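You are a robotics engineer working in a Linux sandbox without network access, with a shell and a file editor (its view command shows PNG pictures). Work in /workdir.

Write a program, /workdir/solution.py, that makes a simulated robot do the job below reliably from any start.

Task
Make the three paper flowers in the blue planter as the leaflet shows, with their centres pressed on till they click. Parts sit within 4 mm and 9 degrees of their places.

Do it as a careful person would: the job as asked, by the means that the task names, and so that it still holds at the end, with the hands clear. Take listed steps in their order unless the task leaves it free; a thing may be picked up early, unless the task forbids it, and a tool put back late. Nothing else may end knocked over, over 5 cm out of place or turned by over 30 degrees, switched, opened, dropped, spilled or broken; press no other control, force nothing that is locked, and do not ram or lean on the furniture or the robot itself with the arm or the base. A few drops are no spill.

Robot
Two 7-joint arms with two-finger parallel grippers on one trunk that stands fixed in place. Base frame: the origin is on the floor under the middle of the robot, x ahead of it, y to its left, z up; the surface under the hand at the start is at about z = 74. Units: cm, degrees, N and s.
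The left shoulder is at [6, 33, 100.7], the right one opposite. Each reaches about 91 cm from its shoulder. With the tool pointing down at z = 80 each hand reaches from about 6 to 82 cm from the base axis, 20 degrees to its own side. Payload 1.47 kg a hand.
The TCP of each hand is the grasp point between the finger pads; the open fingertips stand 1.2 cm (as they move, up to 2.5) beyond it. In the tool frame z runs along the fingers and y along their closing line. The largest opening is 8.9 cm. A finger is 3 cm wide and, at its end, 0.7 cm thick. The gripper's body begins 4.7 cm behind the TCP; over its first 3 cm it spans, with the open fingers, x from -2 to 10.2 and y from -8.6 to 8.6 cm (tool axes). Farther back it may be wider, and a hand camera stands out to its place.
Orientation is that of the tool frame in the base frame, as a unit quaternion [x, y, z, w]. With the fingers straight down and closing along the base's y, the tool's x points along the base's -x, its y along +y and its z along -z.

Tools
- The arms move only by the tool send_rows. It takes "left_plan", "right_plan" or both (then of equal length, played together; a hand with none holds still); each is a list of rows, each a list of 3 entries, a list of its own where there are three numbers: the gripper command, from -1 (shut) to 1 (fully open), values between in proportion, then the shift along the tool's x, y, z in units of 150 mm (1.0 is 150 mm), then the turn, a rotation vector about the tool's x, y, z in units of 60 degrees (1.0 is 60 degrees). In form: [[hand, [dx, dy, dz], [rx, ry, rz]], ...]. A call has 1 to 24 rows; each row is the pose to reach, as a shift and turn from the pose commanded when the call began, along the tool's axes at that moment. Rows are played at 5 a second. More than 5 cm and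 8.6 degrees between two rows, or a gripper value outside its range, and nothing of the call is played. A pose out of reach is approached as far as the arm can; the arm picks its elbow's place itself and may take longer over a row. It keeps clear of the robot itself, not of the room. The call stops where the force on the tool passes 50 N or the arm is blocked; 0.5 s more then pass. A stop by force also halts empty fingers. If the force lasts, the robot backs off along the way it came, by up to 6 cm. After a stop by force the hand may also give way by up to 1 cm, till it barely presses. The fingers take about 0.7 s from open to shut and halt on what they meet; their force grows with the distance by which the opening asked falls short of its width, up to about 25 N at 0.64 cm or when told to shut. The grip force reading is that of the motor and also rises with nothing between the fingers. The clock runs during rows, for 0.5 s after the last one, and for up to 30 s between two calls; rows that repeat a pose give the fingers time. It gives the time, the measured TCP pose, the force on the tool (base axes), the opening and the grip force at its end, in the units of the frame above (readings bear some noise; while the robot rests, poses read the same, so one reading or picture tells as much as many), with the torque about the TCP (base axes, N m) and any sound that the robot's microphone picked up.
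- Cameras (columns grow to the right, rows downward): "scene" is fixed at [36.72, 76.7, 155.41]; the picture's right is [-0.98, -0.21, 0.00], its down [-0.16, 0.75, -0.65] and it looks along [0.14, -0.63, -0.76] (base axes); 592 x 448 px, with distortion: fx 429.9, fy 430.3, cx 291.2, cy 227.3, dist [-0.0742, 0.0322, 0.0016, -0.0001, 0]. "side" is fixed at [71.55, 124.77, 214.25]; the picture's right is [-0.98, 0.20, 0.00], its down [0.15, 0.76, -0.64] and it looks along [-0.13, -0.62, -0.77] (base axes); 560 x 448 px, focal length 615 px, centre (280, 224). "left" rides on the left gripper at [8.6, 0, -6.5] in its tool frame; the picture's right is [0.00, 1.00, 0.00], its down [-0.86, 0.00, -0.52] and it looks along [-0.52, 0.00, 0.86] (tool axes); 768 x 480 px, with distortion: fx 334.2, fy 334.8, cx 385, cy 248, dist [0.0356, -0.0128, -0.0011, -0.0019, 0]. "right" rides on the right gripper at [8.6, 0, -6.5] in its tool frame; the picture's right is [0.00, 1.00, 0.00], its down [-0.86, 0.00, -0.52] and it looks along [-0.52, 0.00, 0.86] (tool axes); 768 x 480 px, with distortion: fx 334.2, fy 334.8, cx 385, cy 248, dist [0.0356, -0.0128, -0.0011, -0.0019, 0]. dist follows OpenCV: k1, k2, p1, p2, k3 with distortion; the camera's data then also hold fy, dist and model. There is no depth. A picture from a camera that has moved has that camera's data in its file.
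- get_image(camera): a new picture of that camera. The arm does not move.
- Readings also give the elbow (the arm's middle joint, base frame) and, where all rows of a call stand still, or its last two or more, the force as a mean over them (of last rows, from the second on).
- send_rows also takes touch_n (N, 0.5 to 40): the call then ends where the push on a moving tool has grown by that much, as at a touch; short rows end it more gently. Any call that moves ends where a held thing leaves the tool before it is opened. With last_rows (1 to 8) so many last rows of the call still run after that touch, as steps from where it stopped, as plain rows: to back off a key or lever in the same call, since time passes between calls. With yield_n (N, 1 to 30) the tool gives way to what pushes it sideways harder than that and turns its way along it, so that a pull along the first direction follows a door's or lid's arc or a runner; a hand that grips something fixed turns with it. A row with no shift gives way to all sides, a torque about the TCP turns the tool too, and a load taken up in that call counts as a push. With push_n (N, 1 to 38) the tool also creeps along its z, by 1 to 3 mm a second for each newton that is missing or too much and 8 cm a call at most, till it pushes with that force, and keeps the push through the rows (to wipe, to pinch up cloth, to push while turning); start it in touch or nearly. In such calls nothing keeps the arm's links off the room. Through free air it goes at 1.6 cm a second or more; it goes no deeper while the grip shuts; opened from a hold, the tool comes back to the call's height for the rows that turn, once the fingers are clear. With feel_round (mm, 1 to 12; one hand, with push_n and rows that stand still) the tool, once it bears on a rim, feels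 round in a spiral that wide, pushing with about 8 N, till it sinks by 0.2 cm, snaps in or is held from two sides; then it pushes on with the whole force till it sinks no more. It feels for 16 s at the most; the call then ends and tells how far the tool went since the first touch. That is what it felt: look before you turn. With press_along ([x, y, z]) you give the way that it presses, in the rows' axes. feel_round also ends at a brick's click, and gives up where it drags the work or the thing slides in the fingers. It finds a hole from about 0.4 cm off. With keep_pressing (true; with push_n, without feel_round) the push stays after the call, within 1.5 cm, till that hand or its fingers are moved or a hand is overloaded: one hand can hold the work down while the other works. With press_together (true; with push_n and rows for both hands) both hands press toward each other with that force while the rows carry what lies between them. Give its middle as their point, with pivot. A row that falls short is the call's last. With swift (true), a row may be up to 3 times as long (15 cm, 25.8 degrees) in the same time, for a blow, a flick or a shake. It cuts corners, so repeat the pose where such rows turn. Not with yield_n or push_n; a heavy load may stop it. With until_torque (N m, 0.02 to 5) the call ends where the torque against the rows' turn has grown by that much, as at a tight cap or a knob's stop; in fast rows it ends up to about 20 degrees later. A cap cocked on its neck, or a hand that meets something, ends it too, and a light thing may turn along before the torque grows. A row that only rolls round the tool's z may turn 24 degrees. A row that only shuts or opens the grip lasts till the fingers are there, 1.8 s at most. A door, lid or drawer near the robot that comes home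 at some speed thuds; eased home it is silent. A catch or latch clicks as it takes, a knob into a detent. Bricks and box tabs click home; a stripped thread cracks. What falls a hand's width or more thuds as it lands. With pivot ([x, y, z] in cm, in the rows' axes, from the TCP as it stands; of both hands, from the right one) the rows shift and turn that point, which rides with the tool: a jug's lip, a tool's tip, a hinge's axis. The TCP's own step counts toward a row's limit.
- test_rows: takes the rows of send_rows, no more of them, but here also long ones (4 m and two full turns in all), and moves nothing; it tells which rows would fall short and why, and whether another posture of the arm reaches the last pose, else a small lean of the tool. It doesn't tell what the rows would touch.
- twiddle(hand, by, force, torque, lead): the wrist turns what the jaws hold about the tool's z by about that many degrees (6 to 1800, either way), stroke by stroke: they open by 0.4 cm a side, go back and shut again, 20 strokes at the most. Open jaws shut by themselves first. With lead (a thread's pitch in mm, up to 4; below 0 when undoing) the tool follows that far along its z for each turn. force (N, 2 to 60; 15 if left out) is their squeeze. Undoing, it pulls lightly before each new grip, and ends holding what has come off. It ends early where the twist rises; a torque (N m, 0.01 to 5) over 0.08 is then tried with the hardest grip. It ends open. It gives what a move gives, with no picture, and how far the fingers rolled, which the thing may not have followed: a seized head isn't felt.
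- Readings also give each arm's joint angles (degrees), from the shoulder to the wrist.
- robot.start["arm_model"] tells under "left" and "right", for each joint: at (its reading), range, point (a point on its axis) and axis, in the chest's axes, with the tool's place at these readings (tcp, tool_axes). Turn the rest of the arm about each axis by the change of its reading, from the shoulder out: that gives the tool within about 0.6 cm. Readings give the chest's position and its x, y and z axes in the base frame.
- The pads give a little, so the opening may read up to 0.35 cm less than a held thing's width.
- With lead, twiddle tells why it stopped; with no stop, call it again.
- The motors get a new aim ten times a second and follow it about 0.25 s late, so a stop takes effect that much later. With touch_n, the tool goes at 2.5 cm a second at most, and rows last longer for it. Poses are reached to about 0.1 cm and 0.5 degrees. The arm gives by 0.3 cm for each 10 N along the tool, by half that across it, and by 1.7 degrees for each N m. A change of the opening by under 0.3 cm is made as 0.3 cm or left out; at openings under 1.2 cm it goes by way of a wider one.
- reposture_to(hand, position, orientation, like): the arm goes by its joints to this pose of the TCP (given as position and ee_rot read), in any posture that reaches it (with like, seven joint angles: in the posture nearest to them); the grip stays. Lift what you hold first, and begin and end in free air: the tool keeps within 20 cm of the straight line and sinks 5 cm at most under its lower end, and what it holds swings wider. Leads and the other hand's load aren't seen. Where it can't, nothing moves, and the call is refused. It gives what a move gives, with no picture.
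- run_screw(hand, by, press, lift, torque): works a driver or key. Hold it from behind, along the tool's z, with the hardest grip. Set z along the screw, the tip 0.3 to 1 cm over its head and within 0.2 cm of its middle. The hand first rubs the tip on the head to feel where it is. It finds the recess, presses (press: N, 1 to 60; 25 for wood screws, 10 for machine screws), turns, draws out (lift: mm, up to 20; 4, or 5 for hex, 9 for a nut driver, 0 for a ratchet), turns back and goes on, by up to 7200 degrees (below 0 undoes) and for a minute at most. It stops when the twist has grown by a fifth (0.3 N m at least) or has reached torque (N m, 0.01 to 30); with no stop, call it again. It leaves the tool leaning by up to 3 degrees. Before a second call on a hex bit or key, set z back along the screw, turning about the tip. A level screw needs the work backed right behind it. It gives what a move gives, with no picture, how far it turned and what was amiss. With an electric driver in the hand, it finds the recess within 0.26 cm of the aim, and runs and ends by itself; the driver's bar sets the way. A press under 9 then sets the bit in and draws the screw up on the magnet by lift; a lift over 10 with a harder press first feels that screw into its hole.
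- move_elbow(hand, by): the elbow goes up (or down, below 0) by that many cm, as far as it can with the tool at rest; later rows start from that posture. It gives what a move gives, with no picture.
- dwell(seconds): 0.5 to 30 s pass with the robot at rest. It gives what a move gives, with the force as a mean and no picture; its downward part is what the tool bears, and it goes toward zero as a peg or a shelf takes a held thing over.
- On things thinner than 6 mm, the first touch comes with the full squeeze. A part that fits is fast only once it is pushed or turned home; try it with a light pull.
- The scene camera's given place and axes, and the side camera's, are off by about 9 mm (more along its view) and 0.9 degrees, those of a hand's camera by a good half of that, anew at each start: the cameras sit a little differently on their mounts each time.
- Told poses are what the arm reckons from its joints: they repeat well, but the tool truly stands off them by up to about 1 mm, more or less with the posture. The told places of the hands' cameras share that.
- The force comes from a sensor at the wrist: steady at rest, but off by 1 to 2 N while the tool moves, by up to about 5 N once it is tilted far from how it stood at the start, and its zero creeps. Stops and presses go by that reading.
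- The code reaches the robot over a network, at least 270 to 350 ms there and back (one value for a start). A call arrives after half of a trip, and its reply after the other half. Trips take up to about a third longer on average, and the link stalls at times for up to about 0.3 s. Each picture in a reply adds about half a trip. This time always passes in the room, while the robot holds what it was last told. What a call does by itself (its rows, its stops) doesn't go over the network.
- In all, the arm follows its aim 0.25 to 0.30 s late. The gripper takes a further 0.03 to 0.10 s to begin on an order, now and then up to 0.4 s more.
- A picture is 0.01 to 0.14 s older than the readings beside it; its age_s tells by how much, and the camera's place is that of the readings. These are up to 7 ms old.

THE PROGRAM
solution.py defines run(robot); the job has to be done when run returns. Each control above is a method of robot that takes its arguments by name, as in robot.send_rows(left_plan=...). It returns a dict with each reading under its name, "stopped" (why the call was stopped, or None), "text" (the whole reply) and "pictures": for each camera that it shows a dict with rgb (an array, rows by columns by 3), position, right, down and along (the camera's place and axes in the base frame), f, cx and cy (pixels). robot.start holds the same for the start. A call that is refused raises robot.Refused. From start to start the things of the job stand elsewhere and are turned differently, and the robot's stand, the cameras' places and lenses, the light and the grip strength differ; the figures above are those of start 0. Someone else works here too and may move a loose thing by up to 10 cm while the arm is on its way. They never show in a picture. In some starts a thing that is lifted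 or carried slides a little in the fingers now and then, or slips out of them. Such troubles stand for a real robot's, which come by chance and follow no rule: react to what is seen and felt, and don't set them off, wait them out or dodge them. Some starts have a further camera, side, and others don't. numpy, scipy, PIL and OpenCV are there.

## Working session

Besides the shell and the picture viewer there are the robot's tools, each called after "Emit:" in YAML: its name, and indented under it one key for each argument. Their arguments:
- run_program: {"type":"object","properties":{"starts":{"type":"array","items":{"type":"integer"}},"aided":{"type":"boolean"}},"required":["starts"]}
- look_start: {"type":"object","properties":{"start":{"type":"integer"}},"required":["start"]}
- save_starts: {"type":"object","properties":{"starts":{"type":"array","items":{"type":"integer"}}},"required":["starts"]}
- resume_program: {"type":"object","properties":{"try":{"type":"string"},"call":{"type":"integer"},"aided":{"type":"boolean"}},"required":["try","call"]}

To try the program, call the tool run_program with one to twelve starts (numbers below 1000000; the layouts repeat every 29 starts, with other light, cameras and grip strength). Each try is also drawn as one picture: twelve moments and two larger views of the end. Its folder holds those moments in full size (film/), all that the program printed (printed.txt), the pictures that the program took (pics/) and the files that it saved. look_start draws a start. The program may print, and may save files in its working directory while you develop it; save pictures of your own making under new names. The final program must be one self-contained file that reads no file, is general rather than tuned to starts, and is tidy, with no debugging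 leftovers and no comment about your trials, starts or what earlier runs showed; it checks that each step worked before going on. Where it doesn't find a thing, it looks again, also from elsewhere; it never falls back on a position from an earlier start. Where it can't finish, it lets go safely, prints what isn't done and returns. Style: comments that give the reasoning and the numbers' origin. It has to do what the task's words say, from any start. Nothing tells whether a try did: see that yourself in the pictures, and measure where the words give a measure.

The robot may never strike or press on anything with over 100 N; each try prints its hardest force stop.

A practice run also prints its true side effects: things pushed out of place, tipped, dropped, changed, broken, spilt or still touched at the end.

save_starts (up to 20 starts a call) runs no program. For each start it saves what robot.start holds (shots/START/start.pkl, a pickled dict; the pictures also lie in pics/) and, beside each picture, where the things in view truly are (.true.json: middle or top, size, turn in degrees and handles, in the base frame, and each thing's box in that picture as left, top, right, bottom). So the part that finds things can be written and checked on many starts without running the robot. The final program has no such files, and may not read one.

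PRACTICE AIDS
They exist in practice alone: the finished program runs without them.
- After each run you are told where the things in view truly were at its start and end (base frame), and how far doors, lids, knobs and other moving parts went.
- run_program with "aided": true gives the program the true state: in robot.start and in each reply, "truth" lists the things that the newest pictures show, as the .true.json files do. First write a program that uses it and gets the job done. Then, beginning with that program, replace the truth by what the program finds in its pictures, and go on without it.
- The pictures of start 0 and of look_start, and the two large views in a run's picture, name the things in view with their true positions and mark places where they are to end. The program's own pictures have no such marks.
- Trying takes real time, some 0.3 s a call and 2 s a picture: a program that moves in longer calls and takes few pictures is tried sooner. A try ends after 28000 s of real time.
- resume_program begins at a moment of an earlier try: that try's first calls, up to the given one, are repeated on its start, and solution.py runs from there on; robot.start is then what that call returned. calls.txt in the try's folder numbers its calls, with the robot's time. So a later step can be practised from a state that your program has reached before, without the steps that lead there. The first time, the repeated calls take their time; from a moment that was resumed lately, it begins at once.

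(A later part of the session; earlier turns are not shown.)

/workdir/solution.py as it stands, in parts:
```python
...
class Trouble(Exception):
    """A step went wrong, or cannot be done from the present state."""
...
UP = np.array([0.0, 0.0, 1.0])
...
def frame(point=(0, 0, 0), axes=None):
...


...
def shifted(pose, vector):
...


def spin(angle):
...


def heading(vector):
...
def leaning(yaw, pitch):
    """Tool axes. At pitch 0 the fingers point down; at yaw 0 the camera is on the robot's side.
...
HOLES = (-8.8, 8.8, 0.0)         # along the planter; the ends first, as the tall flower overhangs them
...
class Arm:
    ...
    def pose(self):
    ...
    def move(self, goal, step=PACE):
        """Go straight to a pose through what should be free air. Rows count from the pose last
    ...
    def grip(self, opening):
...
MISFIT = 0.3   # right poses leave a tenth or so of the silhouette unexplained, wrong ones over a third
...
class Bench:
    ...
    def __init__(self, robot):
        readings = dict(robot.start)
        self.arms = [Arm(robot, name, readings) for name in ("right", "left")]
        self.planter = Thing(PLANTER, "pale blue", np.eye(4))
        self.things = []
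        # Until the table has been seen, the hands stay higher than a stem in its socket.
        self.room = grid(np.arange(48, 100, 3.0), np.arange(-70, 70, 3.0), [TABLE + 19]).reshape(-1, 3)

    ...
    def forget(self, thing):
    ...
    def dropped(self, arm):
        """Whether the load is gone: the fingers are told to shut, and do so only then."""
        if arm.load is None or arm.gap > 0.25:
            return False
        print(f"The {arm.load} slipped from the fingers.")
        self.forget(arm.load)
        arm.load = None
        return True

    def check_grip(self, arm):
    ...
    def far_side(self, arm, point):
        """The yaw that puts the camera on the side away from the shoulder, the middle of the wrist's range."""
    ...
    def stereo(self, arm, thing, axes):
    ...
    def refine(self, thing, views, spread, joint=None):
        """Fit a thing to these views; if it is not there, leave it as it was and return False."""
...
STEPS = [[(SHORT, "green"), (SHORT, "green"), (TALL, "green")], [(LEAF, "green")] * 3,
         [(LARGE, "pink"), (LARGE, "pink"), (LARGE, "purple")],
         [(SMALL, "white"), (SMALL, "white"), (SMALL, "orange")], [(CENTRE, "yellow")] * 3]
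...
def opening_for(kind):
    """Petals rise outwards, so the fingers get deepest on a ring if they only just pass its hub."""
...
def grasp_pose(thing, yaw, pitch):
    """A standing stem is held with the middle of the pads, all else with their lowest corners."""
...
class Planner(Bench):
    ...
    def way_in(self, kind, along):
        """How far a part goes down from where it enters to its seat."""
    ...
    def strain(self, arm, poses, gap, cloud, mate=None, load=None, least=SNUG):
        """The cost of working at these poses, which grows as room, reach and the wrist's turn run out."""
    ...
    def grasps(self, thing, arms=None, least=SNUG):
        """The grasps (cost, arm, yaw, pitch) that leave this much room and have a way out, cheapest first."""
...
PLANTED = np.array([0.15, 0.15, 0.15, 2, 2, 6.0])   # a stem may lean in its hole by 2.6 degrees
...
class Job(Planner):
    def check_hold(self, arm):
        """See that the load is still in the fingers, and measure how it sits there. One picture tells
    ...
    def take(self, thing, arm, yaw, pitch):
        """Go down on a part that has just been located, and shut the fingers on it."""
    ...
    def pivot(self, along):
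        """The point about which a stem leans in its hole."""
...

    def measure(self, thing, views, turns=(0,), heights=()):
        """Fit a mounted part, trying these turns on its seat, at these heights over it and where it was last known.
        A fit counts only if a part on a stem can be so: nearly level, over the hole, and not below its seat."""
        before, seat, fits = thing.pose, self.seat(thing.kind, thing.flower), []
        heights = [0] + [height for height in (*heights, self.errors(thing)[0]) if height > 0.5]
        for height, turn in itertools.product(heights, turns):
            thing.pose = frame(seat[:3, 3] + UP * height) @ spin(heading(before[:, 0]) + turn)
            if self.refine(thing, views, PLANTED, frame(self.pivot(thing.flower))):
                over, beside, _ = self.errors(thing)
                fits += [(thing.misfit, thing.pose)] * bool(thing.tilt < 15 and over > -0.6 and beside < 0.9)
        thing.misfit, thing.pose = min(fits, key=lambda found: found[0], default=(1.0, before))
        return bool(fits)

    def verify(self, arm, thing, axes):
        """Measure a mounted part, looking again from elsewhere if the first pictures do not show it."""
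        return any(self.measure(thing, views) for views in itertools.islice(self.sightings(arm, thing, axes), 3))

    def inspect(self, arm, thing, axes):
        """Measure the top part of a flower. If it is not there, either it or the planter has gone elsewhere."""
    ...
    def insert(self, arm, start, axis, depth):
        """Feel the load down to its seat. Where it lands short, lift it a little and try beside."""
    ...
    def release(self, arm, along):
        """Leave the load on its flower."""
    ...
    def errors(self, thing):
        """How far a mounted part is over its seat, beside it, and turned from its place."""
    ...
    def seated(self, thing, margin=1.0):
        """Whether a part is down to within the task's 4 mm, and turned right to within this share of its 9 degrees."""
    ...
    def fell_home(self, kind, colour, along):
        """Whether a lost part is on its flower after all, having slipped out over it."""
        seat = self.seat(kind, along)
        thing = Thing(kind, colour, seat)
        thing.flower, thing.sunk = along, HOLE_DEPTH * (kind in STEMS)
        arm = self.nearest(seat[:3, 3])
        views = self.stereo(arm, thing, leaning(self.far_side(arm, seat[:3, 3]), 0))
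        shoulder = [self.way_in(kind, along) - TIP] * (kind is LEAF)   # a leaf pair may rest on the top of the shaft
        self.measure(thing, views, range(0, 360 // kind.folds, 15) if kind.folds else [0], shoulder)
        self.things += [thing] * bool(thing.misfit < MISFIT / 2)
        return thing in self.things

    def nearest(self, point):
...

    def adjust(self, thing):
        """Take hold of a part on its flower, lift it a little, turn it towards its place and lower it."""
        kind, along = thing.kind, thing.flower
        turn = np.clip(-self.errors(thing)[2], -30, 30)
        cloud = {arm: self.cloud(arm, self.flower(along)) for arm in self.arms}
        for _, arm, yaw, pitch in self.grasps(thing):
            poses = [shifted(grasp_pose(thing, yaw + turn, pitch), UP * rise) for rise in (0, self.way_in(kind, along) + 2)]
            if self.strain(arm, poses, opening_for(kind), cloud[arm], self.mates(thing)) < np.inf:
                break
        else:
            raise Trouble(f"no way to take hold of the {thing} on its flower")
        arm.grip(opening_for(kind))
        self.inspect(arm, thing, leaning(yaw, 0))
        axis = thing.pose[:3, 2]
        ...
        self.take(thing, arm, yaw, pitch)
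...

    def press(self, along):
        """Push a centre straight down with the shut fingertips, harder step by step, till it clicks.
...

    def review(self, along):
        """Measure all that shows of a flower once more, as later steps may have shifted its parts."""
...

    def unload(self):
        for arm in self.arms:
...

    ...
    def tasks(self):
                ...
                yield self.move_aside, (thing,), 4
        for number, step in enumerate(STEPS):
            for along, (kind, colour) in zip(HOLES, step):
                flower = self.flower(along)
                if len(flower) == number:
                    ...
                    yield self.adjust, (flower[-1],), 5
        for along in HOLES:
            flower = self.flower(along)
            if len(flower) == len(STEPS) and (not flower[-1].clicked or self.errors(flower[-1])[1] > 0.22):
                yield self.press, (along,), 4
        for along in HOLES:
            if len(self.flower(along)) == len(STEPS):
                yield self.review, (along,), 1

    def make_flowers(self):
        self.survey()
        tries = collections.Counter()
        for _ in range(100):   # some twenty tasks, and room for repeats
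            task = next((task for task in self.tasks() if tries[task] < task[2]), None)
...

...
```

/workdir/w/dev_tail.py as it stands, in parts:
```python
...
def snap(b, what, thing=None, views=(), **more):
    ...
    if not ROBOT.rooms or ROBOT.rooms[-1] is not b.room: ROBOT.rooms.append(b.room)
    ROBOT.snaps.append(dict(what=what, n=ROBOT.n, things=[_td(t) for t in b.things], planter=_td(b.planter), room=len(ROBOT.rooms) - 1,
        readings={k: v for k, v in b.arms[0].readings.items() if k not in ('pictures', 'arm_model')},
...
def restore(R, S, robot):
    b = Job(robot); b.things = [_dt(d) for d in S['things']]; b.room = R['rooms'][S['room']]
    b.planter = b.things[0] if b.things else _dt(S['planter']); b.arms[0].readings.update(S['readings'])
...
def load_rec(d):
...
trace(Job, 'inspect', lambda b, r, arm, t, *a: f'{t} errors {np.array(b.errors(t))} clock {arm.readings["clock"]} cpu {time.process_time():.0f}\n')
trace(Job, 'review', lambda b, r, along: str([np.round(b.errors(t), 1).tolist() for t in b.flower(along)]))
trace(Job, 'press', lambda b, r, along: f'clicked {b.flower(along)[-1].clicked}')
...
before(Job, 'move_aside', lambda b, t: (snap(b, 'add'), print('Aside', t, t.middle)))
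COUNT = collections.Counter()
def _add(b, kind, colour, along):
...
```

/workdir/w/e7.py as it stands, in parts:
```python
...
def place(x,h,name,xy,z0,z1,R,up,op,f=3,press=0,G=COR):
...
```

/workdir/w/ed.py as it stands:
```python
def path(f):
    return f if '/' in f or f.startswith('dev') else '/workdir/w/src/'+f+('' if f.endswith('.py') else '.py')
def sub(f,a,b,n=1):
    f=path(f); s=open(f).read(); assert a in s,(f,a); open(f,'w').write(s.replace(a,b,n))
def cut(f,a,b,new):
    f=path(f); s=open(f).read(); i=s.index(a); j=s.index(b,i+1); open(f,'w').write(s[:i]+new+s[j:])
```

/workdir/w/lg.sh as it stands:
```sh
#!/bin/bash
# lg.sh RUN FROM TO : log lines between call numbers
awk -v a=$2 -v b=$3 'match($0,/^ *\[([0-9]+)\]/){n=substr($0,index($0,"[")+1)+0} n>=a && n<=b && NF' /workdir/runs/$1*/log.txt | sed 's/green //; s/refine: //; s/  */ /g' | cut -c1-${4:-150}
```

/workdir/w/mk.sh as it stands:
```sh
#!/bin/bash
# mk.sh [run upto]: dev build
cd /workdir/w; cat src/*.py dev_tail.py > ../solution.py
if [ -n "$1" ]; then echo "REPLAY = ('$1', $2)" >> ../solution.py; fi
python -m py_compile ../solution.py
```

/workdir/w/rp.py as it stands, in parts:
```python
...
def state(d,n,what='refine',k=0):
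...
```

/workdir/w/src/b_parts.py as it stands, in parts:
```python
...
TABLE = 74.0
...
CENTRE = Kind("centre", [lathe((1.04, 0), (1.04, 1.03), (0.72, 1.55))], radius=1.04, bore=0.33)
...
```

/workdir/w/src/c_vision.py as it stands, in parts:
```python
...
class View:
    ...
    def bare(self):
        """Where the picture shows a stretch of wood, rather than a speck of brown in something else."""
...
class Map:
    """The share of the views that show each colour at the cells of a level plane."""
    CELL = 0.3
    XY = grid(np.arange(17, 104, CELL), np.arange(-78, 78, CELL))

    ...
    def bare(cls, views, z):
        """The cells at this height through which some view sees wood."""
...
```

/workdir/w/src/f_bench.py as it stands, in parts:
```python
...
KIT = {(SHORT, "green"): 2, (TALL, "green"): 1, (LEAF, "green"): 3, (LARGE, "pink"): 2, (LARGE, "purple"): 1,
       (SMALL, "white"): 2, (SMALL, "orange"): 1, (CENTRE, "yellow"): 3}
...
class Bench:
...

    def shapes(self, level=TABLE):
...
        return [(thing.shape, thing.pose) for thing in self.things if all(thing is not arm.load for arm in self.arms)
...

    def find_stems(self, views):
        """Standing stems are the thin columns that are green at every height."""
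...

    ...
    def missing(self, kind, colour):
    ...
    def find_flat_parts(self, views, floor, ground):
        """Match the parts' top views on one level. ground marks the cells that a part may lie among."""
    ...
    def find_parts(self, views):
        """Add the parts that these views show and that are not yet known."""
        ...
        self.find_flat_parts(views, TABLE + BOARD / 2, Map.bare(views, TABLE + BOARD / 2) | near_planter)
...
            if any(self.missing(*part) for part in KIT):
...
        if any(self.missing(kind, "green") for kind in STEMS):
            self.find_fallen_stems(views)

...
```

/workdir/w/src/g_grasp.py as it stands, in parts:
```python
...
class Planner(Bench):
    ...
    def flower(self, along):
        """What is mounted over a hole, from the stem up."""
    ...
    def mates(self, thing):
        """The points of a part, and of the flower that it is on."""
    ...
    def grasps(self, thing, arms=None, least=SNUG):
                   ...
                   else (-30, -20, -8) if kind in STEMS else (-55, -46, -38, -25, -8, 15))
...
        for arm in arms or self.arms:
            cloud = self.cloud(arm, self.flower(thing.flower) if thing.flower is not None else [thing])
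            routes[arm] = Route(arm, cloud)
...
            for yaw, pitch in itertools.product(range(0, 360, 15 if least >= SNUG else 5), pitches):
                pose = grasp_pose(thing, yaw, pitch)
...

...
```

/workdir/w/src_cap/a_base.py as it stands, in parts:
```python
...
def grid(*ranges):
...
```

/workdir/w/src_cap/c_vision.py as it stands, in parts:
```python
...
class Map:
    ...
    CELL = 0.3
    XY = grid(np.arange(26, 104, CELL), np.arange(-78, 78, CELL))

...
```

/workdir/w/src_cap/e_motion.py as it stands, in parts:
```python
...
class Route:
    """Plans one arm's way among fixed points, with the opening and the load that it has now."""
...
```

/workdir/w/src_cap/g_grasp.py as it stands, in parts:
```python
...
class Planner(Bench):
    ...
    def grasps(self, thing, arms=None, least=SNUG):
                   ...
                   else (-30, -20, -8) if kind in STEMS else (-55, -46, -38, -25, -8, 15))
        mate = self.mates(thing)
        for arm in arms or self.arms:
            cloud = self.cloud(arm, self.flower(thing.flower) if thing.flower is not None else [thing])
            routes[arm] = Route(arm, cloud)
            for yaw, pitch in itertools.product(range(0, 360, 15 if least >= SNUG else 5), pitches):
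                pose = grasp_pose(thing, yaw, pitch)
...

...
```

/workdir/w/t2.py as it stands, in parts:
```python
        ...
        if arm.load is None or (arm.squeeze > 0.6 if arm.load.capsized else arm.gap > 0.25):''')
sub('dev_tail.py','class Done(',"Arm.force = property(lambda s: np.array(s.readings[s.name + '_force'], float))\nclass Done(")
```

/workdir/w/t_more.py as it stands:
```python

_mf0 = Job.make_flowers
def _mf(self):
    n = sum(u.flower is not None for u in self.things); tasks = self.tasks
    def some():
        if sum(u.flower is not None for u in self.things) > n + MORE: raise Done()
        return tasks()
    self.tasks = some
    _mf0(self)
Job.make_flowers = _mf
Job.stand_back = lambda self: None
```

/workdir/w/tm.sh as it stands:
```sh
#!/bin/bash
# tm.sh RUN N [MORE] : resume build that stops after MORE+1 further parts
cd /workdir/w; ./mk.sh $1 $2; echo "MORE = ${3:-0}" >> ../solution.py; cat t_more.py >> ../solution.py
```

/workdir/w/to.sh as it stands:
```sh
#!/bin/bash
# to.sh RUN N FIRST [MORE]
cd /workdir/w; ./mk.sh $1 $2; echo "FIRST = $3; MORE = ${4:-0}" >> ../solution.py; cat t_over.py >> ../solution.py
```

```bash
cd /workdir/w; cat > e8.py <<'EOF'
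from ed import *
cut('f_bench', '    def shapes(self, level=TABLE):', '    def find_stems', '''    def shapes(self, level=TABLE):
        """The known things that could hide a part on this level, or be mistaken for it. Above the
        table, what the part may be lying on is left out, unless it has the colour that is sought."""
        sought = {colour for kind, colour in KIT if self.missing(kind, colour)}
        return [(thing.shape, thing.pose) for thing in self.things if all(thing is not arm.load for arm in self.arms)
                and (level < TABLE + 3 or thing.top > level + 1 or thing.colour in sought)]

''')
sub('f_bench', '''        if any(self.missing(*part) for part in KIT):
            self.find_flat_parts(views, self.planter.top + 0.5, near_planter)
''', '''        # One that was dropped may also lie on the planter, on its leaves or on its petals.
        for floor in np.arange(self.planter.top + 0.5, max(thing.top for thing in self.things) + 1, 2.0):
            if any(self.missing(*part) for part in KIT):
                self.find_flat_parts(views, floor, near_planter)
''')
sub('c_vision', 'XY = grid(np.arange(26, 104, CELL)', 'XY = grid(np.arange(17, 104, CELL)')
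sub('g_grasp', '''        mate = self.mates(thing)
        for arm in arms or self.arms:
            cloud = self.cloud(arm, self.flower(thing.flower) if thing.flower is not None else [thing])
            routes[arm] = Route(arm, cloud)
''', '''        floor = thing.cloud[:, 2].min()
        for arm in arms or self.arms:
            cloud = self.cloud(arm, self.flower(thing.flower) if thing.flower is not None else [thing])
            routes[arm] = Route(arm, cloud)
            under = (cloud[:, 2] < floor + 0.6) & (floor > TABLE + 3)   # the pads may touch what a dropped part lies on
            cloud, mate = cloud[~under], np.vstack([self.mates(thing), cloud[under]])
''')
EOF
python e8.py; python - <<'EOF'
from rp import *
R=load_rec('049_start60'); n=[S['n'] for S in R['snaps'] if S['what']=='map_room'][0]
b,t,v,m=state(R,n,'map_room'); B=Map.bare(v,TABLE)
print([(round(Map.XY[i,0,0]),round(B[i,160:360].mean(),2)) for i in range(0,45,4)])
R=load_rec('055_start17'); print([(S['n'],S['what']) for S in R['snaps'] if S['what'] in('add','find_parts') and S['n']>740][:14])
for k in range(4):
    S=[S for S in R['snaps'] if S['what']=='find_parts' and S['n']>767][k]; b,t,v,m=state(R,S['n'],'find_parts'); t0=time.time(); b.find_parts(v); print(S['n'],len(v),b.missing(CENTRE,'yellow'),round(time.time()-t0,1))
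EOF
```

```text
[(17, np.float64(0.0)), (18, np.float64(0.0)), (19, np.float64(0.0)), (21, np.float64(0.33)), (22, np.float64(0.7)), (23, np.float64(1.0)), (24, np.float64(1.0)), (25, np.float64(1.0)), (27, np.float64(1.0)), (28, np.float64(1.0)), (29, np.float64(1.0)), (30, np.float64(1.0))]
[(763, 'add'), (779, 'find_parts'), (791, 'find_parts'), (808, 'find_parts'), (830, 'find_parts'), (839, 'find_parts'), (849, 'find_parts'), (861, 'find_parts'), (873, 'find_parts'), (873, 'add'), (890, 'find_parts'), (902, 'find_parts'), (919, 'find_parts'), (941, 'find_parts')]
[779] make_out: False yellow centre     [53.   8.4 87.2] y0 t0 mf 1.00 | err [ 0.1 -0.   0.4] yaw 0 tilt 98
[779] make_out: False yellow centre     [52.7  6.9 89.2] y0 t0 mf 1.00 | err [-0.2 -1.5  2.4] yaw 0 tilt 98
[779] make_out: False yellow centre     [52.4  5.4 91.2] y0 t0 mf 1.00 | err [-0.5 -3.   4.4] yaw 0 tilt 98
[779] make_out: False yellow centre     [52.1  4.2 93.2] y0 t0 mf 1.00 | err [-0.8 -4.2  6.4] yaw 0 tilt 98
779 6 1 0.9
[791] make_out: False yellow centre     [54.2 -5.1 74.4] y0 t0 mf 1.00 | err [  4.6   0.6 -13.8] yaw 0 tilt 0
[791] make_out: False yellow centre     [53.6  0.3 79.2] y0 t0 mf 1.00 | err [ 0.7 -8.1 -7.6] yaw 0 tilt 98
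[791] make_out: False yellow centre     [53.   2.4 81.2] y0 t0 mf 1.00 | err [ 0.1 -6.  -5.6] yaw 0 tilt 98
[791] make_out: False yellow centre     [53.   8.4 81.2] y0 t0 mf 1.00 | err [ 0.1 -0.  -5.6] yaw 0 tilt 98
[791] make_out: False yellow centre     [53.   4.2 83.2] y0 t0 mf 1.00 | err [ 0.1 -4.2 -3.6] yaw 0 tilt 98
[791] make_out: False yellow centre     [53.3  8.7 83.2] y0 t0 mf 1.00 | err [ 0.4  0.3 -3.6] yaw 0 tilt 98
[791] make_out: False yellow centre     [53.   6.3 85.2] y0 t0 mf 1.00 | err [ 0.1 -2.1 -1.6] yaw 0 tilt 98
[791] make_out: False yellow centre     [53.   8.7 85.2] y0 t0 mf 1.00 | err [ 0.1  0.3 -1.6] yaw 0 tilt 98
[791] refine: 3v yellow centre     [53.05  9.07 87.6 ] y-15 t90 mf 0.08 | err [-0.06 -0.1  -0.  ] yaw 0 tilt 98
[791] make_out: True yellow centre     [53.05  9.07 87.6 ] y-15 t90 mf 0.08 | err [-0.06 -0.1  -0.  ] yaw 0 tilt 98
791 12 0 1.7
[808] make_out: False yellow centre     [53.   4.2 83.2] y0 t0 mf 1.00 | err [ 0.1 -4.2 -3.6] yaw 0 tilt 98
[808] refine: 2v yellow centre     [53.05  9.12 87.48] y-13 t90 mf 0.03 | err [-0.04 -0.06 -0.13] yaw 0 tilt 98
[808] make_out: True yellow centre     [53.05  9.12 87.48] y-13 t90 mf 0.03 | err [-0.04 -0.06 -0.13] yaw 0 tilt 98
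808 19 0 1.8
[830] refine: 4v yellow centre     [52.9   8.45 86.63] y-19 t0 mf 0.18 | err [ 0.    0.05 -0.17] yaw 0 tilt 98
[830] make_out: True yellow centre     [52.9   8.45 86.63] y-19 t0 mf 0.18 | err [ 0.    0.05 -0.17] yaw 0 tilt 98
830 26 0 2.5
```

```bash
cd /workdir/w; ./tm.sh 055_start17 763 9
```

```text
(no output)
```

Emit:
resume_program:
  try: "055_start17"
  call: 763
  aided: true

```text
start 17: the program ran to its end; ended at 1781 s after 192 calls; force stops 0; side effects: none; picture: runs/056_start17/film.png
truly, at the start (base frame, cm): flower planter middle [50.3, 3.1, 76.3], turned -94.0 degrees; short stem middle [49.9, 23.5, 81.6], turned 90.0 degrees; leaf pair middle [55.6, -32.0, 75.5], turned 176.0 degrees; large petal ring middle [37.3, 25.6, 74.7], turned 13.0 degrees; small petal ring middle [54.6, -22.7, 75.4], turned -103.0 degrees; tall stem middle [71.1, 23.5, 83.6], turned 90.0 degrees; leaf pair middle [67.1, -49.6, 74.7], turned -10.0 degrees; large petal ring middle [71.1, 34.5, 75.5], turned 90.0 degrees; small petal ring middle [39.9, -28.1, 74.6], turned 28.0 degrees; short stem middle [60.5, 23.5, 81.6], turned 90.0 degrees; leaf pair middle [78.7, -32.1, 74.7], turned -114.0 degrees; large petal ring middle [61.3, 30.7, 75.5], turned -174.0 degrees; small petal ring middle [67.9, -21.5, 75.4], turned -152.0 degrees; flower centre middle [61.7, 0.8, 74.8], turned -80.0 degrees; flower centre middle [61.9, -5.6, 74.8], turned -156.0 degrees; flower centre middle [66.8, 12.1, 74.8], turned -156.0 degrees
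truly, at the end (base frame, cm): flower planter middle [50.3, 3.1, 76.3], turned -94.0 degrees; short stem middle [49.7, -5.7, 82.0], turned 54.0 degrees; leaf pair middle [49.6, -5.7, 81.2], turned -62.0 degrees; large petal ring middle [49.7, -5.7, 86.4], turned -3.0 degrees; small petal ring middle [49.7, -5.7, 87.5], turned -152.0 degrees; tall stem middle [50.3, 3.0, 84.0], turned 36.0 degrees; leaf pair middle [50.9, 11.8, 81.2], turned 123.0 degrees; large petal ring middle [50.3, 3.0, 90.4], turned 39.0 degrees; small petal ring middle [50.3, 3.0, 91.5], turned 84.0 degrees; short stem middle [50.9, 11.8, 82.0], turned 76.0 degrees; leaf pair middle [50.3, 3.1, 81.2], turned -61.0 degrees; large petal ring middle [50.9, 11.8, 86.4], turned 166.0 degrees; small petal ring middle [50.9, 11.9, 87.5], turned -96.0 degrees; flower centre middle [49.7, -5.7, 88.9], turned -59.0 degrees; flower centre middle [50.9, 11.8, 88.9], turned 169.0 degrees; flower centre middle [50.3, 3.0, 92.9], turned -101.0 degrees
Not done: the pink large ring of the other end flower is out of place.
calls 954 cpu 33
```

```bash
cd /workdir/w; ./lg.sh 056 0 2000 120 | grep -v -e "v yellow" -e FAILED -e "make_out: False" -e "ring \[" -e "leaf pair \[" -e check_hold | head -36
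```

```text
[767] fell_home: False
[779] make_out: True yellow centre [40.96 5.47 75.58] y-1 t180 mf 0.01 | err [-0.04 -0.13 -0.02] yaw 0 tilt 180
[779] choose: yellow centre [41. 5.] cost 41.7 right (285, 32) False
[785] make_out: True yellow centre [41.05 5.48 75.59] y4 t180 mf 0.00 | err [ 0.05 -0.12 -0.01] yaw 0 tilt 180
[785] choose: yellow centre [41. 5.] cost 41.7 right (285, 32) False
[792] take: gap 1.96 above plan -0.03 F [-0.6 0.1 0. ]
 [795] REFUSED reposture_to it found no way there; nothing moved [ 70. 13. -1. 125. -103. 34. 130.] [ 58. 29. 2. 76. -23
[806] make_out: True yellow centre [33.98 19.87 75.01] y119 t90 mf 0.01 | err [-0.01 -0.14 0.01] yaw 0 tilt 85
[806] lay_down: done
[806] choose: yellow centre [35. 20.] cost 11.9 left (210, 32) False
[814] make_out: True yellow centre [34.02 20. 75.13] y120 t90 mf 0.04 | err [ 0.02 -0. 0.13] yaw 0 tilt 85
[814] choose: yellow centre [35. 20.] cost 11.6 left (210, 32) False
[820] take: gap 2.01 above plan 0.00 F [-0.5 0. -0.6]
[833] make_out: True yellow centre [35.04 19.99 74.08] y150 t0 mf 0.00 | err [0.04 0.09 0.08] yaw 0 tilt 0
[833] lay_down: done
[833] choose: yellow centre [35. 20.] cost 1.5 right (270, -25) True
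[838] inspect: orange small ring errors [ 0.14 0.09 -1.48] clock 1564.1 cpu 21
[838] find_way_in: entry [50.33 2.89 92.8 ] less hole [ 0.07 -0.07] axis [ 0. -0. 1.]
[844] make_out: True yellow centre [35.06 19.82 74.11] y155 t0 mf 0.01 | err [ 0.06 -0.08 0.11] yaw 0 tilt 0
[844] choose: yellow centre [35. 20.] cost 1.5 right (270, -25) True
[850] take: gap 2.07 above plan -0.01 F [-0.7 -0.3 0.2]
[861] slide: gone 0.44/0.60 F [-0.5 -0.3 1.4]
[867] inspect: yellow centre errors [0.15 0.06 0. ] clock 1612.8 cpu 23
[872] inspect: yellow centre errors [0.03 0.08 0. ] clock 1621.2 cpu 24
[872] find_way_in: entry [49.68 -5.83 88.8 ] less hole [ 0.08 -0.02] axis [ 0.01 -0. 1. ]
 [880] send_rows ["right joints allow a turn about the tool's z of: [180.0, -180.0]", 'heard: snap']
[886] inspect: yellow centre errors [-0.11 0.09 0. ] clock 1650.1 cpu 25
[886] press: clicked True
[892] inspect: yellow centre errors [-0.01 0.12 0. ] clock 1660.9 cpu 25
[892] find_way_in: entry [50.91 11.85 88.8 ] less hole [-0. 0.12] axis [-0. 0.01 1. ]
 [900] send_rows ["left joints allow a turn about the tool's z of: [160.0, -190.0]", 'heard: snap']
[906] inspect: yellow centre errors [-0.09 0.1 0. ] clock 1688.3 cpu 26
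[906] press: clicked True
[911] inspect: yellow centre errors [0.14 0.08 0. ] clock 1696.5 cpu 27
[911] find_way_in: entry [50.29 3.03 92.8 ] less hole [0.03 0.07] axis [0. 0. 1.]
 [918] send_rows ["left joints allow a turn about the tool's z of: [180.0, -170.0]", 'heard: snap']
```

```bash
cd /workdir/w; cp -r src src_bak6; cat > e8.py <<'EOF'
from ed import *
cut('h_job', '    def measure(self, thing, views', '    def verify(self', '''    def measure(self, thing, views, heights=()):
        """Fit a mounted part on its seat, at these heights over it and where it was last known, and in other turns if
        need be. A fit counts only if a part on a stem can be so: nearly level, over the hole, and not below its seat."""
        kind, before, seat, fits = thing.kind, thing.pose, self.seat(thing.kind, thing.flower), []
        heights = [0] + [height for height in (*heights, self.errors(thing)[0]) if height > 0.5]
        for turn in range(0, 360 // kind.folds, 15) if kind.folds else [0]:
            for height in heights:
                thing.pose = frame(seat[:3, 3] + UP * height) @ spin(heading(before[:, 0]) + turn)
                if self.refine(thing, views, PLANTED, frame(self.pivot(thing.flower))):
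                    over, beside, _ = self.errors(thing)
                    fits += [(thing.misfit, thing.pose)] * bool(thing.tilt < 15 and over > -0.6 and beside < 0.9)
            if any(found[0] < MISFIT / 3 for found in fits):
                break
        thing.misfit, thing.pose = min(fits, key=lambda found: found[0], default=(1.0, before))
        return bool(fits)

''')
sub('h_job', 'self.measure(thing, views, range(0, 360 // kind.folds, 15) if kind.folds else [0], shoulder)', 'self.measure(thing, views, shoulder)')
cut('h_job', '    def adjust(self, thing):', '    def press(self', '''    def regrasp(self, thing, turn=0):
        """Take hold of the top part of a flower so that it can be turned by so much and lifted off. Returns the arm."""
        kind, along = thing.kind, thing.flower
        cloud = {arm: self.cloud(arm, self.flower(along)) for arm in self.arms}
        for _, arm, yaw, pitch in self.grasps(thing):
            poses = [shifted(grasp_pose(thing, yaw + turn, pitch), UP * rise) for rise in (0, self.way_in(kind, along) + 2)]
            if self.strain(arm, poses, opening_for(kind), cloud[arm], self.mates(thing)) < np.inf:
                arm.grip(opening_for(kind))
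                self.inspect(arm, thing, leaning(yaw, 0))
                self.take(thing, arm, yaw, pitch)
                return arm
        raise Trouble(f"no way to take hold of the {thing} on its flower")

    def adjust(self, thing):
        """Lift the top part of a flower a little, turn it towards its place and lower it."""
        along, depth = thing.flower, self.way_in(thing.kind, thing.flower)
        arm = self.regrasp(thing, np.clip(-self.errors(thing)[2], -30, 30))
        axis, (height, _, turn) = thing.pose[:3, 2], self.errors(thing)
        start = shifted(thing.pose, axis * (depth - height)) @ spin(np.clip(-turn, -30, 30))
        thing.flower = None
        arm.move(shifted(arm.pose, 0.25 * axis), 0.1)
        if self.insert(arm, start, axis, depth):
            self.release(arm, along)
            self.inspect(arm, thing, arm.pose[:3, :3])

    def strip(self, thing):
        """Lift the top part off a flower, to get at one under it that has been knocked out of place."""
        depth = self.way_in(thing.kind, thing.flower)
        arm = self.regrasp(thing)
        thing.flower = None
        arm.move(shifted(arm.pose, thing.pose[:3, 2] * (depth + 2)), 0.2)
        self.check_hold(arm)

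''')
cut('h_job', '    def review(self, along):', '    def unload(self', '''    def review(self, along, occasion):
        """Measure all that shows of a flower once more. The occasion only tells one review from another."""
        _, leaves, *upper = self.flower(along)
        arm = self.nearest(leaves.middle)
        axes = leaning(self.far_side(arm, leaves.middle), 0)
        if upper:
            views = self.stereo(arm, upper[-1], axes)
            seen = [self.measure(part, views) for part in upper]
            if not seen[-1]:
                self.inspect(arm, upper[-1], axes)
        self.measure(leaves, self.stereo(arm, leaves, axes))

''')
sub('h_job', '''        for number, step in enumerate(STEPS):
            for along, (kind, colour) in zip(HOLES, step):
                flower''', '''        for along in HOLES:
            flower = self.flower(along)
            if self.slips and len(flower) > 1 and not any(self.missing(*part) for part in KIT):
                yield self.review, (along, self.slips), 1   # what fell may have struck a flower
            if not all(self.seated(part, 0.85) for part in flower[1:-1]) and not flower[-1].clicked:
                yield self.strip, (flower[-1],), 3
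        for number, step in enumerate(STEPS):
            for along, (kind, colour) in zip(HOLES, step):
                flower''')
sub('h_job', '''                yield self.review, (along,), 1''', '''                yield self.review, (along, "finished"), 1''')
sub('h_job', 'for _ in range(100):   # some twenty tasks', 'for _ in range(120):   # some twenty tasks')
sub('f_bench', '''        self.things = []
''', '''        self.things = []
        self.slips = 0
''')
sub('f_bench', '''        self.forget(arm.load)
        arm.load = None
''', '''        self.forget(arm.load)
        self.slips += 1
        arm.load = None
''')
sub('dev_tail.py', "lambda b, r, along: str([np.round(b.errors(t), 1)", "lambda b, r, along, o: str([np.round(b.errors(t), 1)")
sub('dev_tail.py', "COUNT = collections", "before(Job, 'strip', lambda b, t: (snap(b, 'add'), print('Adjusting by stripping', t)))\nCOUNT = collections")
sub('dev_tail.py', "room=len(ROBOT.rooms) - 1,", "room=len(ROBOT.rooms) - 1, slips=b.slips,")
sub('dev_tail.py', "b.room = R['rooms'][S['room']]", "b.room = R['rooms'][S['room']]; b.slips = S.get('slips', 0)")
EOF
python e8.py; ./tm.sh 056_start17 833 9; cat >> ../solution.py <<'EOF'
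_t0 = Job.make_flowers
def _t1(self): self.slips = 1; _t0(self)
Job.make_flowers = _t1
EOF
```

```text
(no output)
```

Emit:
resume_program:
  try: "056_start17"
  call: 833
  aided: true

```text
start 17: the program ran to its end; ended at 2114 s after 297 calls; force stops 0; side effects: none; picture: runs/057_start17/film.png
truly, at the start (base frame, cm): flower planter middle [50.3, 3.1, 76.3], turned -94.0 degrees; short stem middle [49.9, 23.5, 81.6], turned 90.0 degrees; leaf pair middle [55.6, -32.0, 75.5], turned 176.0 degrees; large petal ring middle [37.3, 25.6, 74.7], turned 13.0 degrees; small petal ring middle [54.6, -22.7, 75.4], turned -103.0 degrees; tall stem middle [71.1, 23.5, 83.6], turned 90.0 degrees; leaf pair middle [67.1, -49.6, 74.7], turned -10.0 degrees; large petal ring middle [71.1, 34.5, 75.5], turned 90.0 degrees; small petal ring middle [39.9, -28.1, 74.6], turned 28.0 degrees; short stem middle [60.5, 23.5, 81.6], turned 90.0 degrees; leaf pair middle [78.7, -32.1, 74.7], turned -114.0 degrees; large petal ring middle [61.3, 30.7, 75.5], turned -174.0 degrees; small petal ring middle [67.9, -21.5, 75.4], turned -152.0 degrees; flower centre middle [61.7, 0.8, 74.8], turned -80.0 degrees; flower centre middle [61.9, -5.6, 74.8], turned -156.0 degrees; flower centre middle [66.8, 12.1, 74.8], turned -156.0 degrees
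truly, at the end (base frame, cm): flower planter middle [50.3, 3.1, 76.3], turned -94.0 degrees; short stem middle [49.6, -5.7, 82.0], turned 55.0 degrees; leaf pair middle [49.6, -5.7, 81.2], turned -62.0 degrees; large petal ring middle [49.7, -5.7, 86.4], turned -3.0 degrees; small petal ring middle [49.7, -5.7, 87.5], turned -152.0 degrees; tall stem middle [50.3, 3.0, 84.0], turned 36.0 degrees; leaf pair middle [50.9, 11.8, 81.2], turned 124.0 degrees; large petal ring middle [50.3, 3.1, 90.4], turned 39.0 degrees; small petal ring middle [50.3, 3.1, 91.5], turned 84.0 degrees; short stem middle [50.9, 11.8, 82.0], turned 77.0 degrees; leaf pair middle [50.3, 3.1, 81.2], turned -61.0 degrees; large petal ring middle [50.9, 11.8, 86.4], turned 176.0 degrees; small petal ring middle [50.9, 11.8, 87.5], turned -154.0 degrees; flower centre middle [49.6, -5.7, 88.9], turned -59.0 degrees; flower centre middle [50.3, 3.0, 92.9], turned -136.0 degrees; flower centre middle [50.9, 11.8, 88.9], turned -65.0 degrees
Adjusting by stripping yellow centre
Adjusting by stripping white small ring
Adjusting pink large ring [ 0.02  0.13 -9.27]
Done: the three flowers are made.
calls 1130 cpu 42
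```

```bash
cd /workdir/w; ./lg.sh 057 0 2000 130 | grep -e review -e Adjust -e Trying -e take: -e lay_down -e slide -e Trace -e Error -e Done -e "Not done" | head -40
```

```text
[844] review: [[0.1, 0.0, 0.0], [-0.0, 0.2, -3.0], [-0.0, 0.2, 1.1], [0.1, 0.2, 1.9], [-0.0, 0.1, 0.0]]
[854] review: [[0.1, 0.2, 0.0], [0.1, 0.1, 2.3], [0.0, 0.1, -9.3], [0.2, 0.2, -1.3], [0.0, 0.1, 0.0]]
Adjusting by stripping yellow centre
[865] take: gap 2.07 above plan 0.07 F [-0.6 -0.1 -0.2]
[878] lay_down: done
Adjusting by stripping white small ring
[891] take: gap 1.6 above plan 0.03 F [-1.1 -0.2 -0.1]
[904] lay_down: done
[915] review: [[0.1, 0.1, 0.0], [0.0, 0.2, -1.7], [-0.0, 0.1, -1.5], [0.1, 0.1, -1.6]]
Adjusting pink large ring [ 0.02 0.13 -9.27]
[927] take: gap 1.6 above plan 0.02 F [-0.9 0. -0.4]
[930] slide: gone 3.18/3.10 F [-0.7 -0.1 2.4]
[955] take: gap 1.6 above plan 0.02 F [-0.8 -0.5 0.3]
[967] slide: gone 1.86/1.95 F [-0.6 -0.5 1. ]
[989] take: gap 2.07 above plan -0.05 F [-0.5 0. 0.1]
[1000] slide: gone 0.46/0.60 F [-0.7 -0.4 1.2]
[1023] take: gap 2.07 above plan 0.04 F [-0.4 -0.1 0.3]
[1035] slide: gone 0.57/0.60 F [-0.6 0.2 0.7]
[1108] review: [[0.1, 0.0, 0.0], [0.0, 0.2, -1.9], [0.0, 0.2, 1.2], [0.1, 0.2, 2.2], [-0.1, 0.1, 0.0]]
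[1119] review: [[0.1, 0.2, 0.0], [-0.0, 0.1, 2.5], [0.0, 0.1, 0.7], [0.2, 0.1, 0.3], [-0.1, 0.1, 0.0]]
[1130] review: [[0.1, 0.1, 0.0], [-0.0, 0.2, -1.5], [0.0, 0.1, -1.5], [0.1, 0.1, -1.4], [0.0, 0.1, 0.0]]
Done: the three flowers are made.
```

```bash
cd /workdir/w; cp -r src src_bak7; ./to.sh 032_start17 484 0 0
```

```text
(no output)
```

Emit:
resume_program:
  try: "032_start17"
  call: 484
  aided: true

```text
start 17: the program ran to its end; ended at 1378 s after 262 calls; force stops 0; side effects: none; picture: runs/058_start17/film.png
truly, at the start (base frame, cm): flower planter middle [50.3, 3.1, 76.3], turned -94.0 degrees; short stem middle [49.9, 23.5, 81.6], turned 90.0 degrees; leaf pair middle [55.6, -32.0, 75.5], turned 176.0 degrees; large petal ring middle [37.3, 25.6, 74.7], turned 13.0 degrees; small petal ring middle [54.6, -22.7, 75.4], turned -103.0 degrees; tall stem middle [71.1, 23.5, 83.6], turned 90.0 degrees; leaf pair middle [67.1, -49.6, 74.7], turned -10.0 degrees; large petal ring middle [71.1, 34.5, 75.5], turned 90.0 degrees; small petal ring middle [39.9, -28.1, 74.6], turned 28.0 degrees; short stem middle [60.5, 23.5, 81.6], turned 90.0 degrees; leaf pair middle [78.7, -32.1, 74.7], turned -114.0 degrees; large petal ring middle [61.3, 30.7, 75.5], turned -174.0 degrees; small petal ring middle [67.9, -21.5, 75.4], turned -152.0 degrees; flower centre middle [61.7, 0.8, 74.8], turned -80.0 degrees; flower centre middle [61.9, -5.6, 74.8], turned -156.0 degrees; flower centre middle [66.8, 12.1, 74.8], turned -156.0 degrees
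truly, at the end (base frame, cm): flower planter middle [50.3, 3.1, 76.3], turned -94.0 degrees; short stem middle [49.7, -5.7, 82.0], turned 54.0 degrees; leaf pair middle [49.6, -5.7, 81.2], turned -62.0 degrees; large petal ring middle [49.7, -5.7, 86.4], turned -3.0 degrees; small petal ring middle [49.7, -5.7, 87.5], turned -154.0 degrees; tall stem middle [50.3, 3.0, 84.0], turned 37.0 degrees; leaf pair middle [50.8, 11.8, 81.2], turned 123.0 degrees; large petal ring middle [50.3, 3.0, 90.4], turned 39.0 degrees; small petal ring middle [50.4, 3.0, 91.5], turned 85.0 degrees; short stem middle [50.9, 11.8, 82.0], turned 77.0 degrees; leaf pair middle [50.3, 3.1, 81.2], turned -60.0 degrees; large petal ring middle [50.9, 11.9, 86.4], turned 178.0 degrees; small petal ring middle [50.8, 11.9, 87.5], turned -91.0 degrees; flower centre middle [61.7, 0.8, 74.8], turned -80.0 degrees; flower centre middle [61.9, -5.6, 74.8], turned -156.0 degrees; flower centre middle [66.8, 12.1, 74.8], turned -156.0 degrees
The orange small ring slipped from the fingers.
The orange small ring slipped from the fingers.
Trying again: test drop.
The orange small ring slipped from the fingers.
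Trying again: test drop.
The orange small ring slipped from the fingers.
Trying again: test drop.
cut short
calls 746 cpu 41
```

```bash
cd /workdir/w; grep -e DROPP -e LANDED -e Trying -e "make_out: True" -e review -e Adjust -e dragging -e Error ../runs/058*/log.txt | sed 's/  */ /g' | cut -c1-130 | head -36
```

```text
DROPPING orange small ring [47.06 -5.53 92.26]
LANDED [([49.7, -5.7, 87.5], 0), ([37.4, -1.1, 74.6], 0), ([50.9, 11.8, 87.5], 0)]
[509] make_out: True orange small ring [37.47 -1.25 74.16] y23 t3 mf 0.09 | err [ 0.04 -0.14 0.21] yaw -1 tilt 0
DROPPING orange small ring [49.65 7.08 96.36]
LANDED [([49.7, -5.7, 87.5], 0), ([43.5, 6.0, 74.6], 0), ([50.8, 11.9, 87.5], 0)]
Trying again: test drop.
[551] make_out: True orange small ring [43.63 5.82 74.23] y57 t4 mf 0.09 | err [ 0.09 -0.16 0.27] yaw 1 tilt 0
DROPPING orange small ring [52.24 10.25 91.2 ]
LANDED [([49.7, -5.7, 87.5], 0), ([52.4, 9.9, 88.4], 17), ([51.2, 11.6, 87.6], 8)]
Trying again: test drop.
[604] make_out: True orange small ring [52.32 10.09 87.78] y42 t17 mf 0.05 | err [-0.02 0.01 0.01] yaw -0 tilt 17
[638] review: [[0.1, 0.0, 0.0], [0.0, 0.3, -1.7], [-0.0, 0.2, 1.1], [0.1, 0.2, 0.6]]
[650] review: [[0.1, 0.2, 0.0], [0.0, 0.1, 2.3], [0.0, 0.2, 2.2], [0.1, 0.2, 2.9]]
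[660] review: [[0.1, 0.1, 0.0], [-0.1, 0.2, -0.7], [0.1, 0.1, -1.7]]
DROPPING orange small ring [ 37.88 -20.1 77.69]
LANDED [([49.7, -5.7, 87.5], 0), ([37.9, -20.2, 74.6], 0), ([50.8, 11.9, 87.5], 0)]
Trying again: test drop.
[700] make_out: True orange small ring [ 37.92 -20.23 73.98] y22 t4 mf 0.08 | err [-0.02 -0.03 0.03] yaw -0 tilt 0
```

```bash
cd /workdir/w; ls; wc -l src/*.py; cat mk.sh; ls ../runs | tail -20
```

```text
a.png
cal1.py
calib3.py
cen.py
cen2.py
cen3.py
col.png
col1.py
col2.pkl
col2.py
col3.py
d1.py
d1.txt
d2.py
d2.txt
dead.py
dev_head.py
dev_tail.py
dv.py
e1.py
e2.py
e3.py
e4.py
e5.py
e6.py
e7.py
e8.py
ed.py
lg.sh
m0.png
m1.png
mk.sh
montage.py
noise.py
pecks.py
rect.py
room_013_start0.png
room_013_start11.png
room_013_start4.png
rp.py
score.py
src
src_bak1
src_bak2
src_bak3
src_bak4
src_bak5
src_bak6
src_bak7
src_cap
t1.py
t2.py
t3.py
t4.py
t5.py
t6.py
t7.py
t_cap.py
t_d.py
t_d2.py
t_drop.py
t_flip.py
t_h.py
t_ik.py
t_more.py
t_over.py
t_pl.py
t_pl2.py
t_shape.py
t_shape2.py
t_sl.py
t_x.py
td.sh
tm.sh
to.sh
top.png
tr.sh
truth.py
v1.py
x1.py
x2.py
x_survey.py
xlib.py
   116 src/a_base.py
   136 src/b_parts.py
   295 src/c_vision.py
   164 src/d_arm.py
   169 src/e_motion.py
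   400 src/f_bench.py
   260 src/g_grasp.py
   450 src/h_job.py
  1990 total
#!/bin/bash
# mk.sh [run upto]: dev build
cd /workdir/w; cat src/*.py dev_tail.py > ../solution.py
if [ -n "$1" ]; then echo "REPLAY = ('$1', $2)" >> ../solution.py; fi
python -m py_compile ../solution.py
049_start59
049_start60
049_start61
049_start62
049_start63
049_start64
049_start65
049_start66
049_start67
049_start68
049_start69
050_start60
051_start60
052_start60
053_start17
054_start17
055_start17
056_start17
057_start17
058_start17
```

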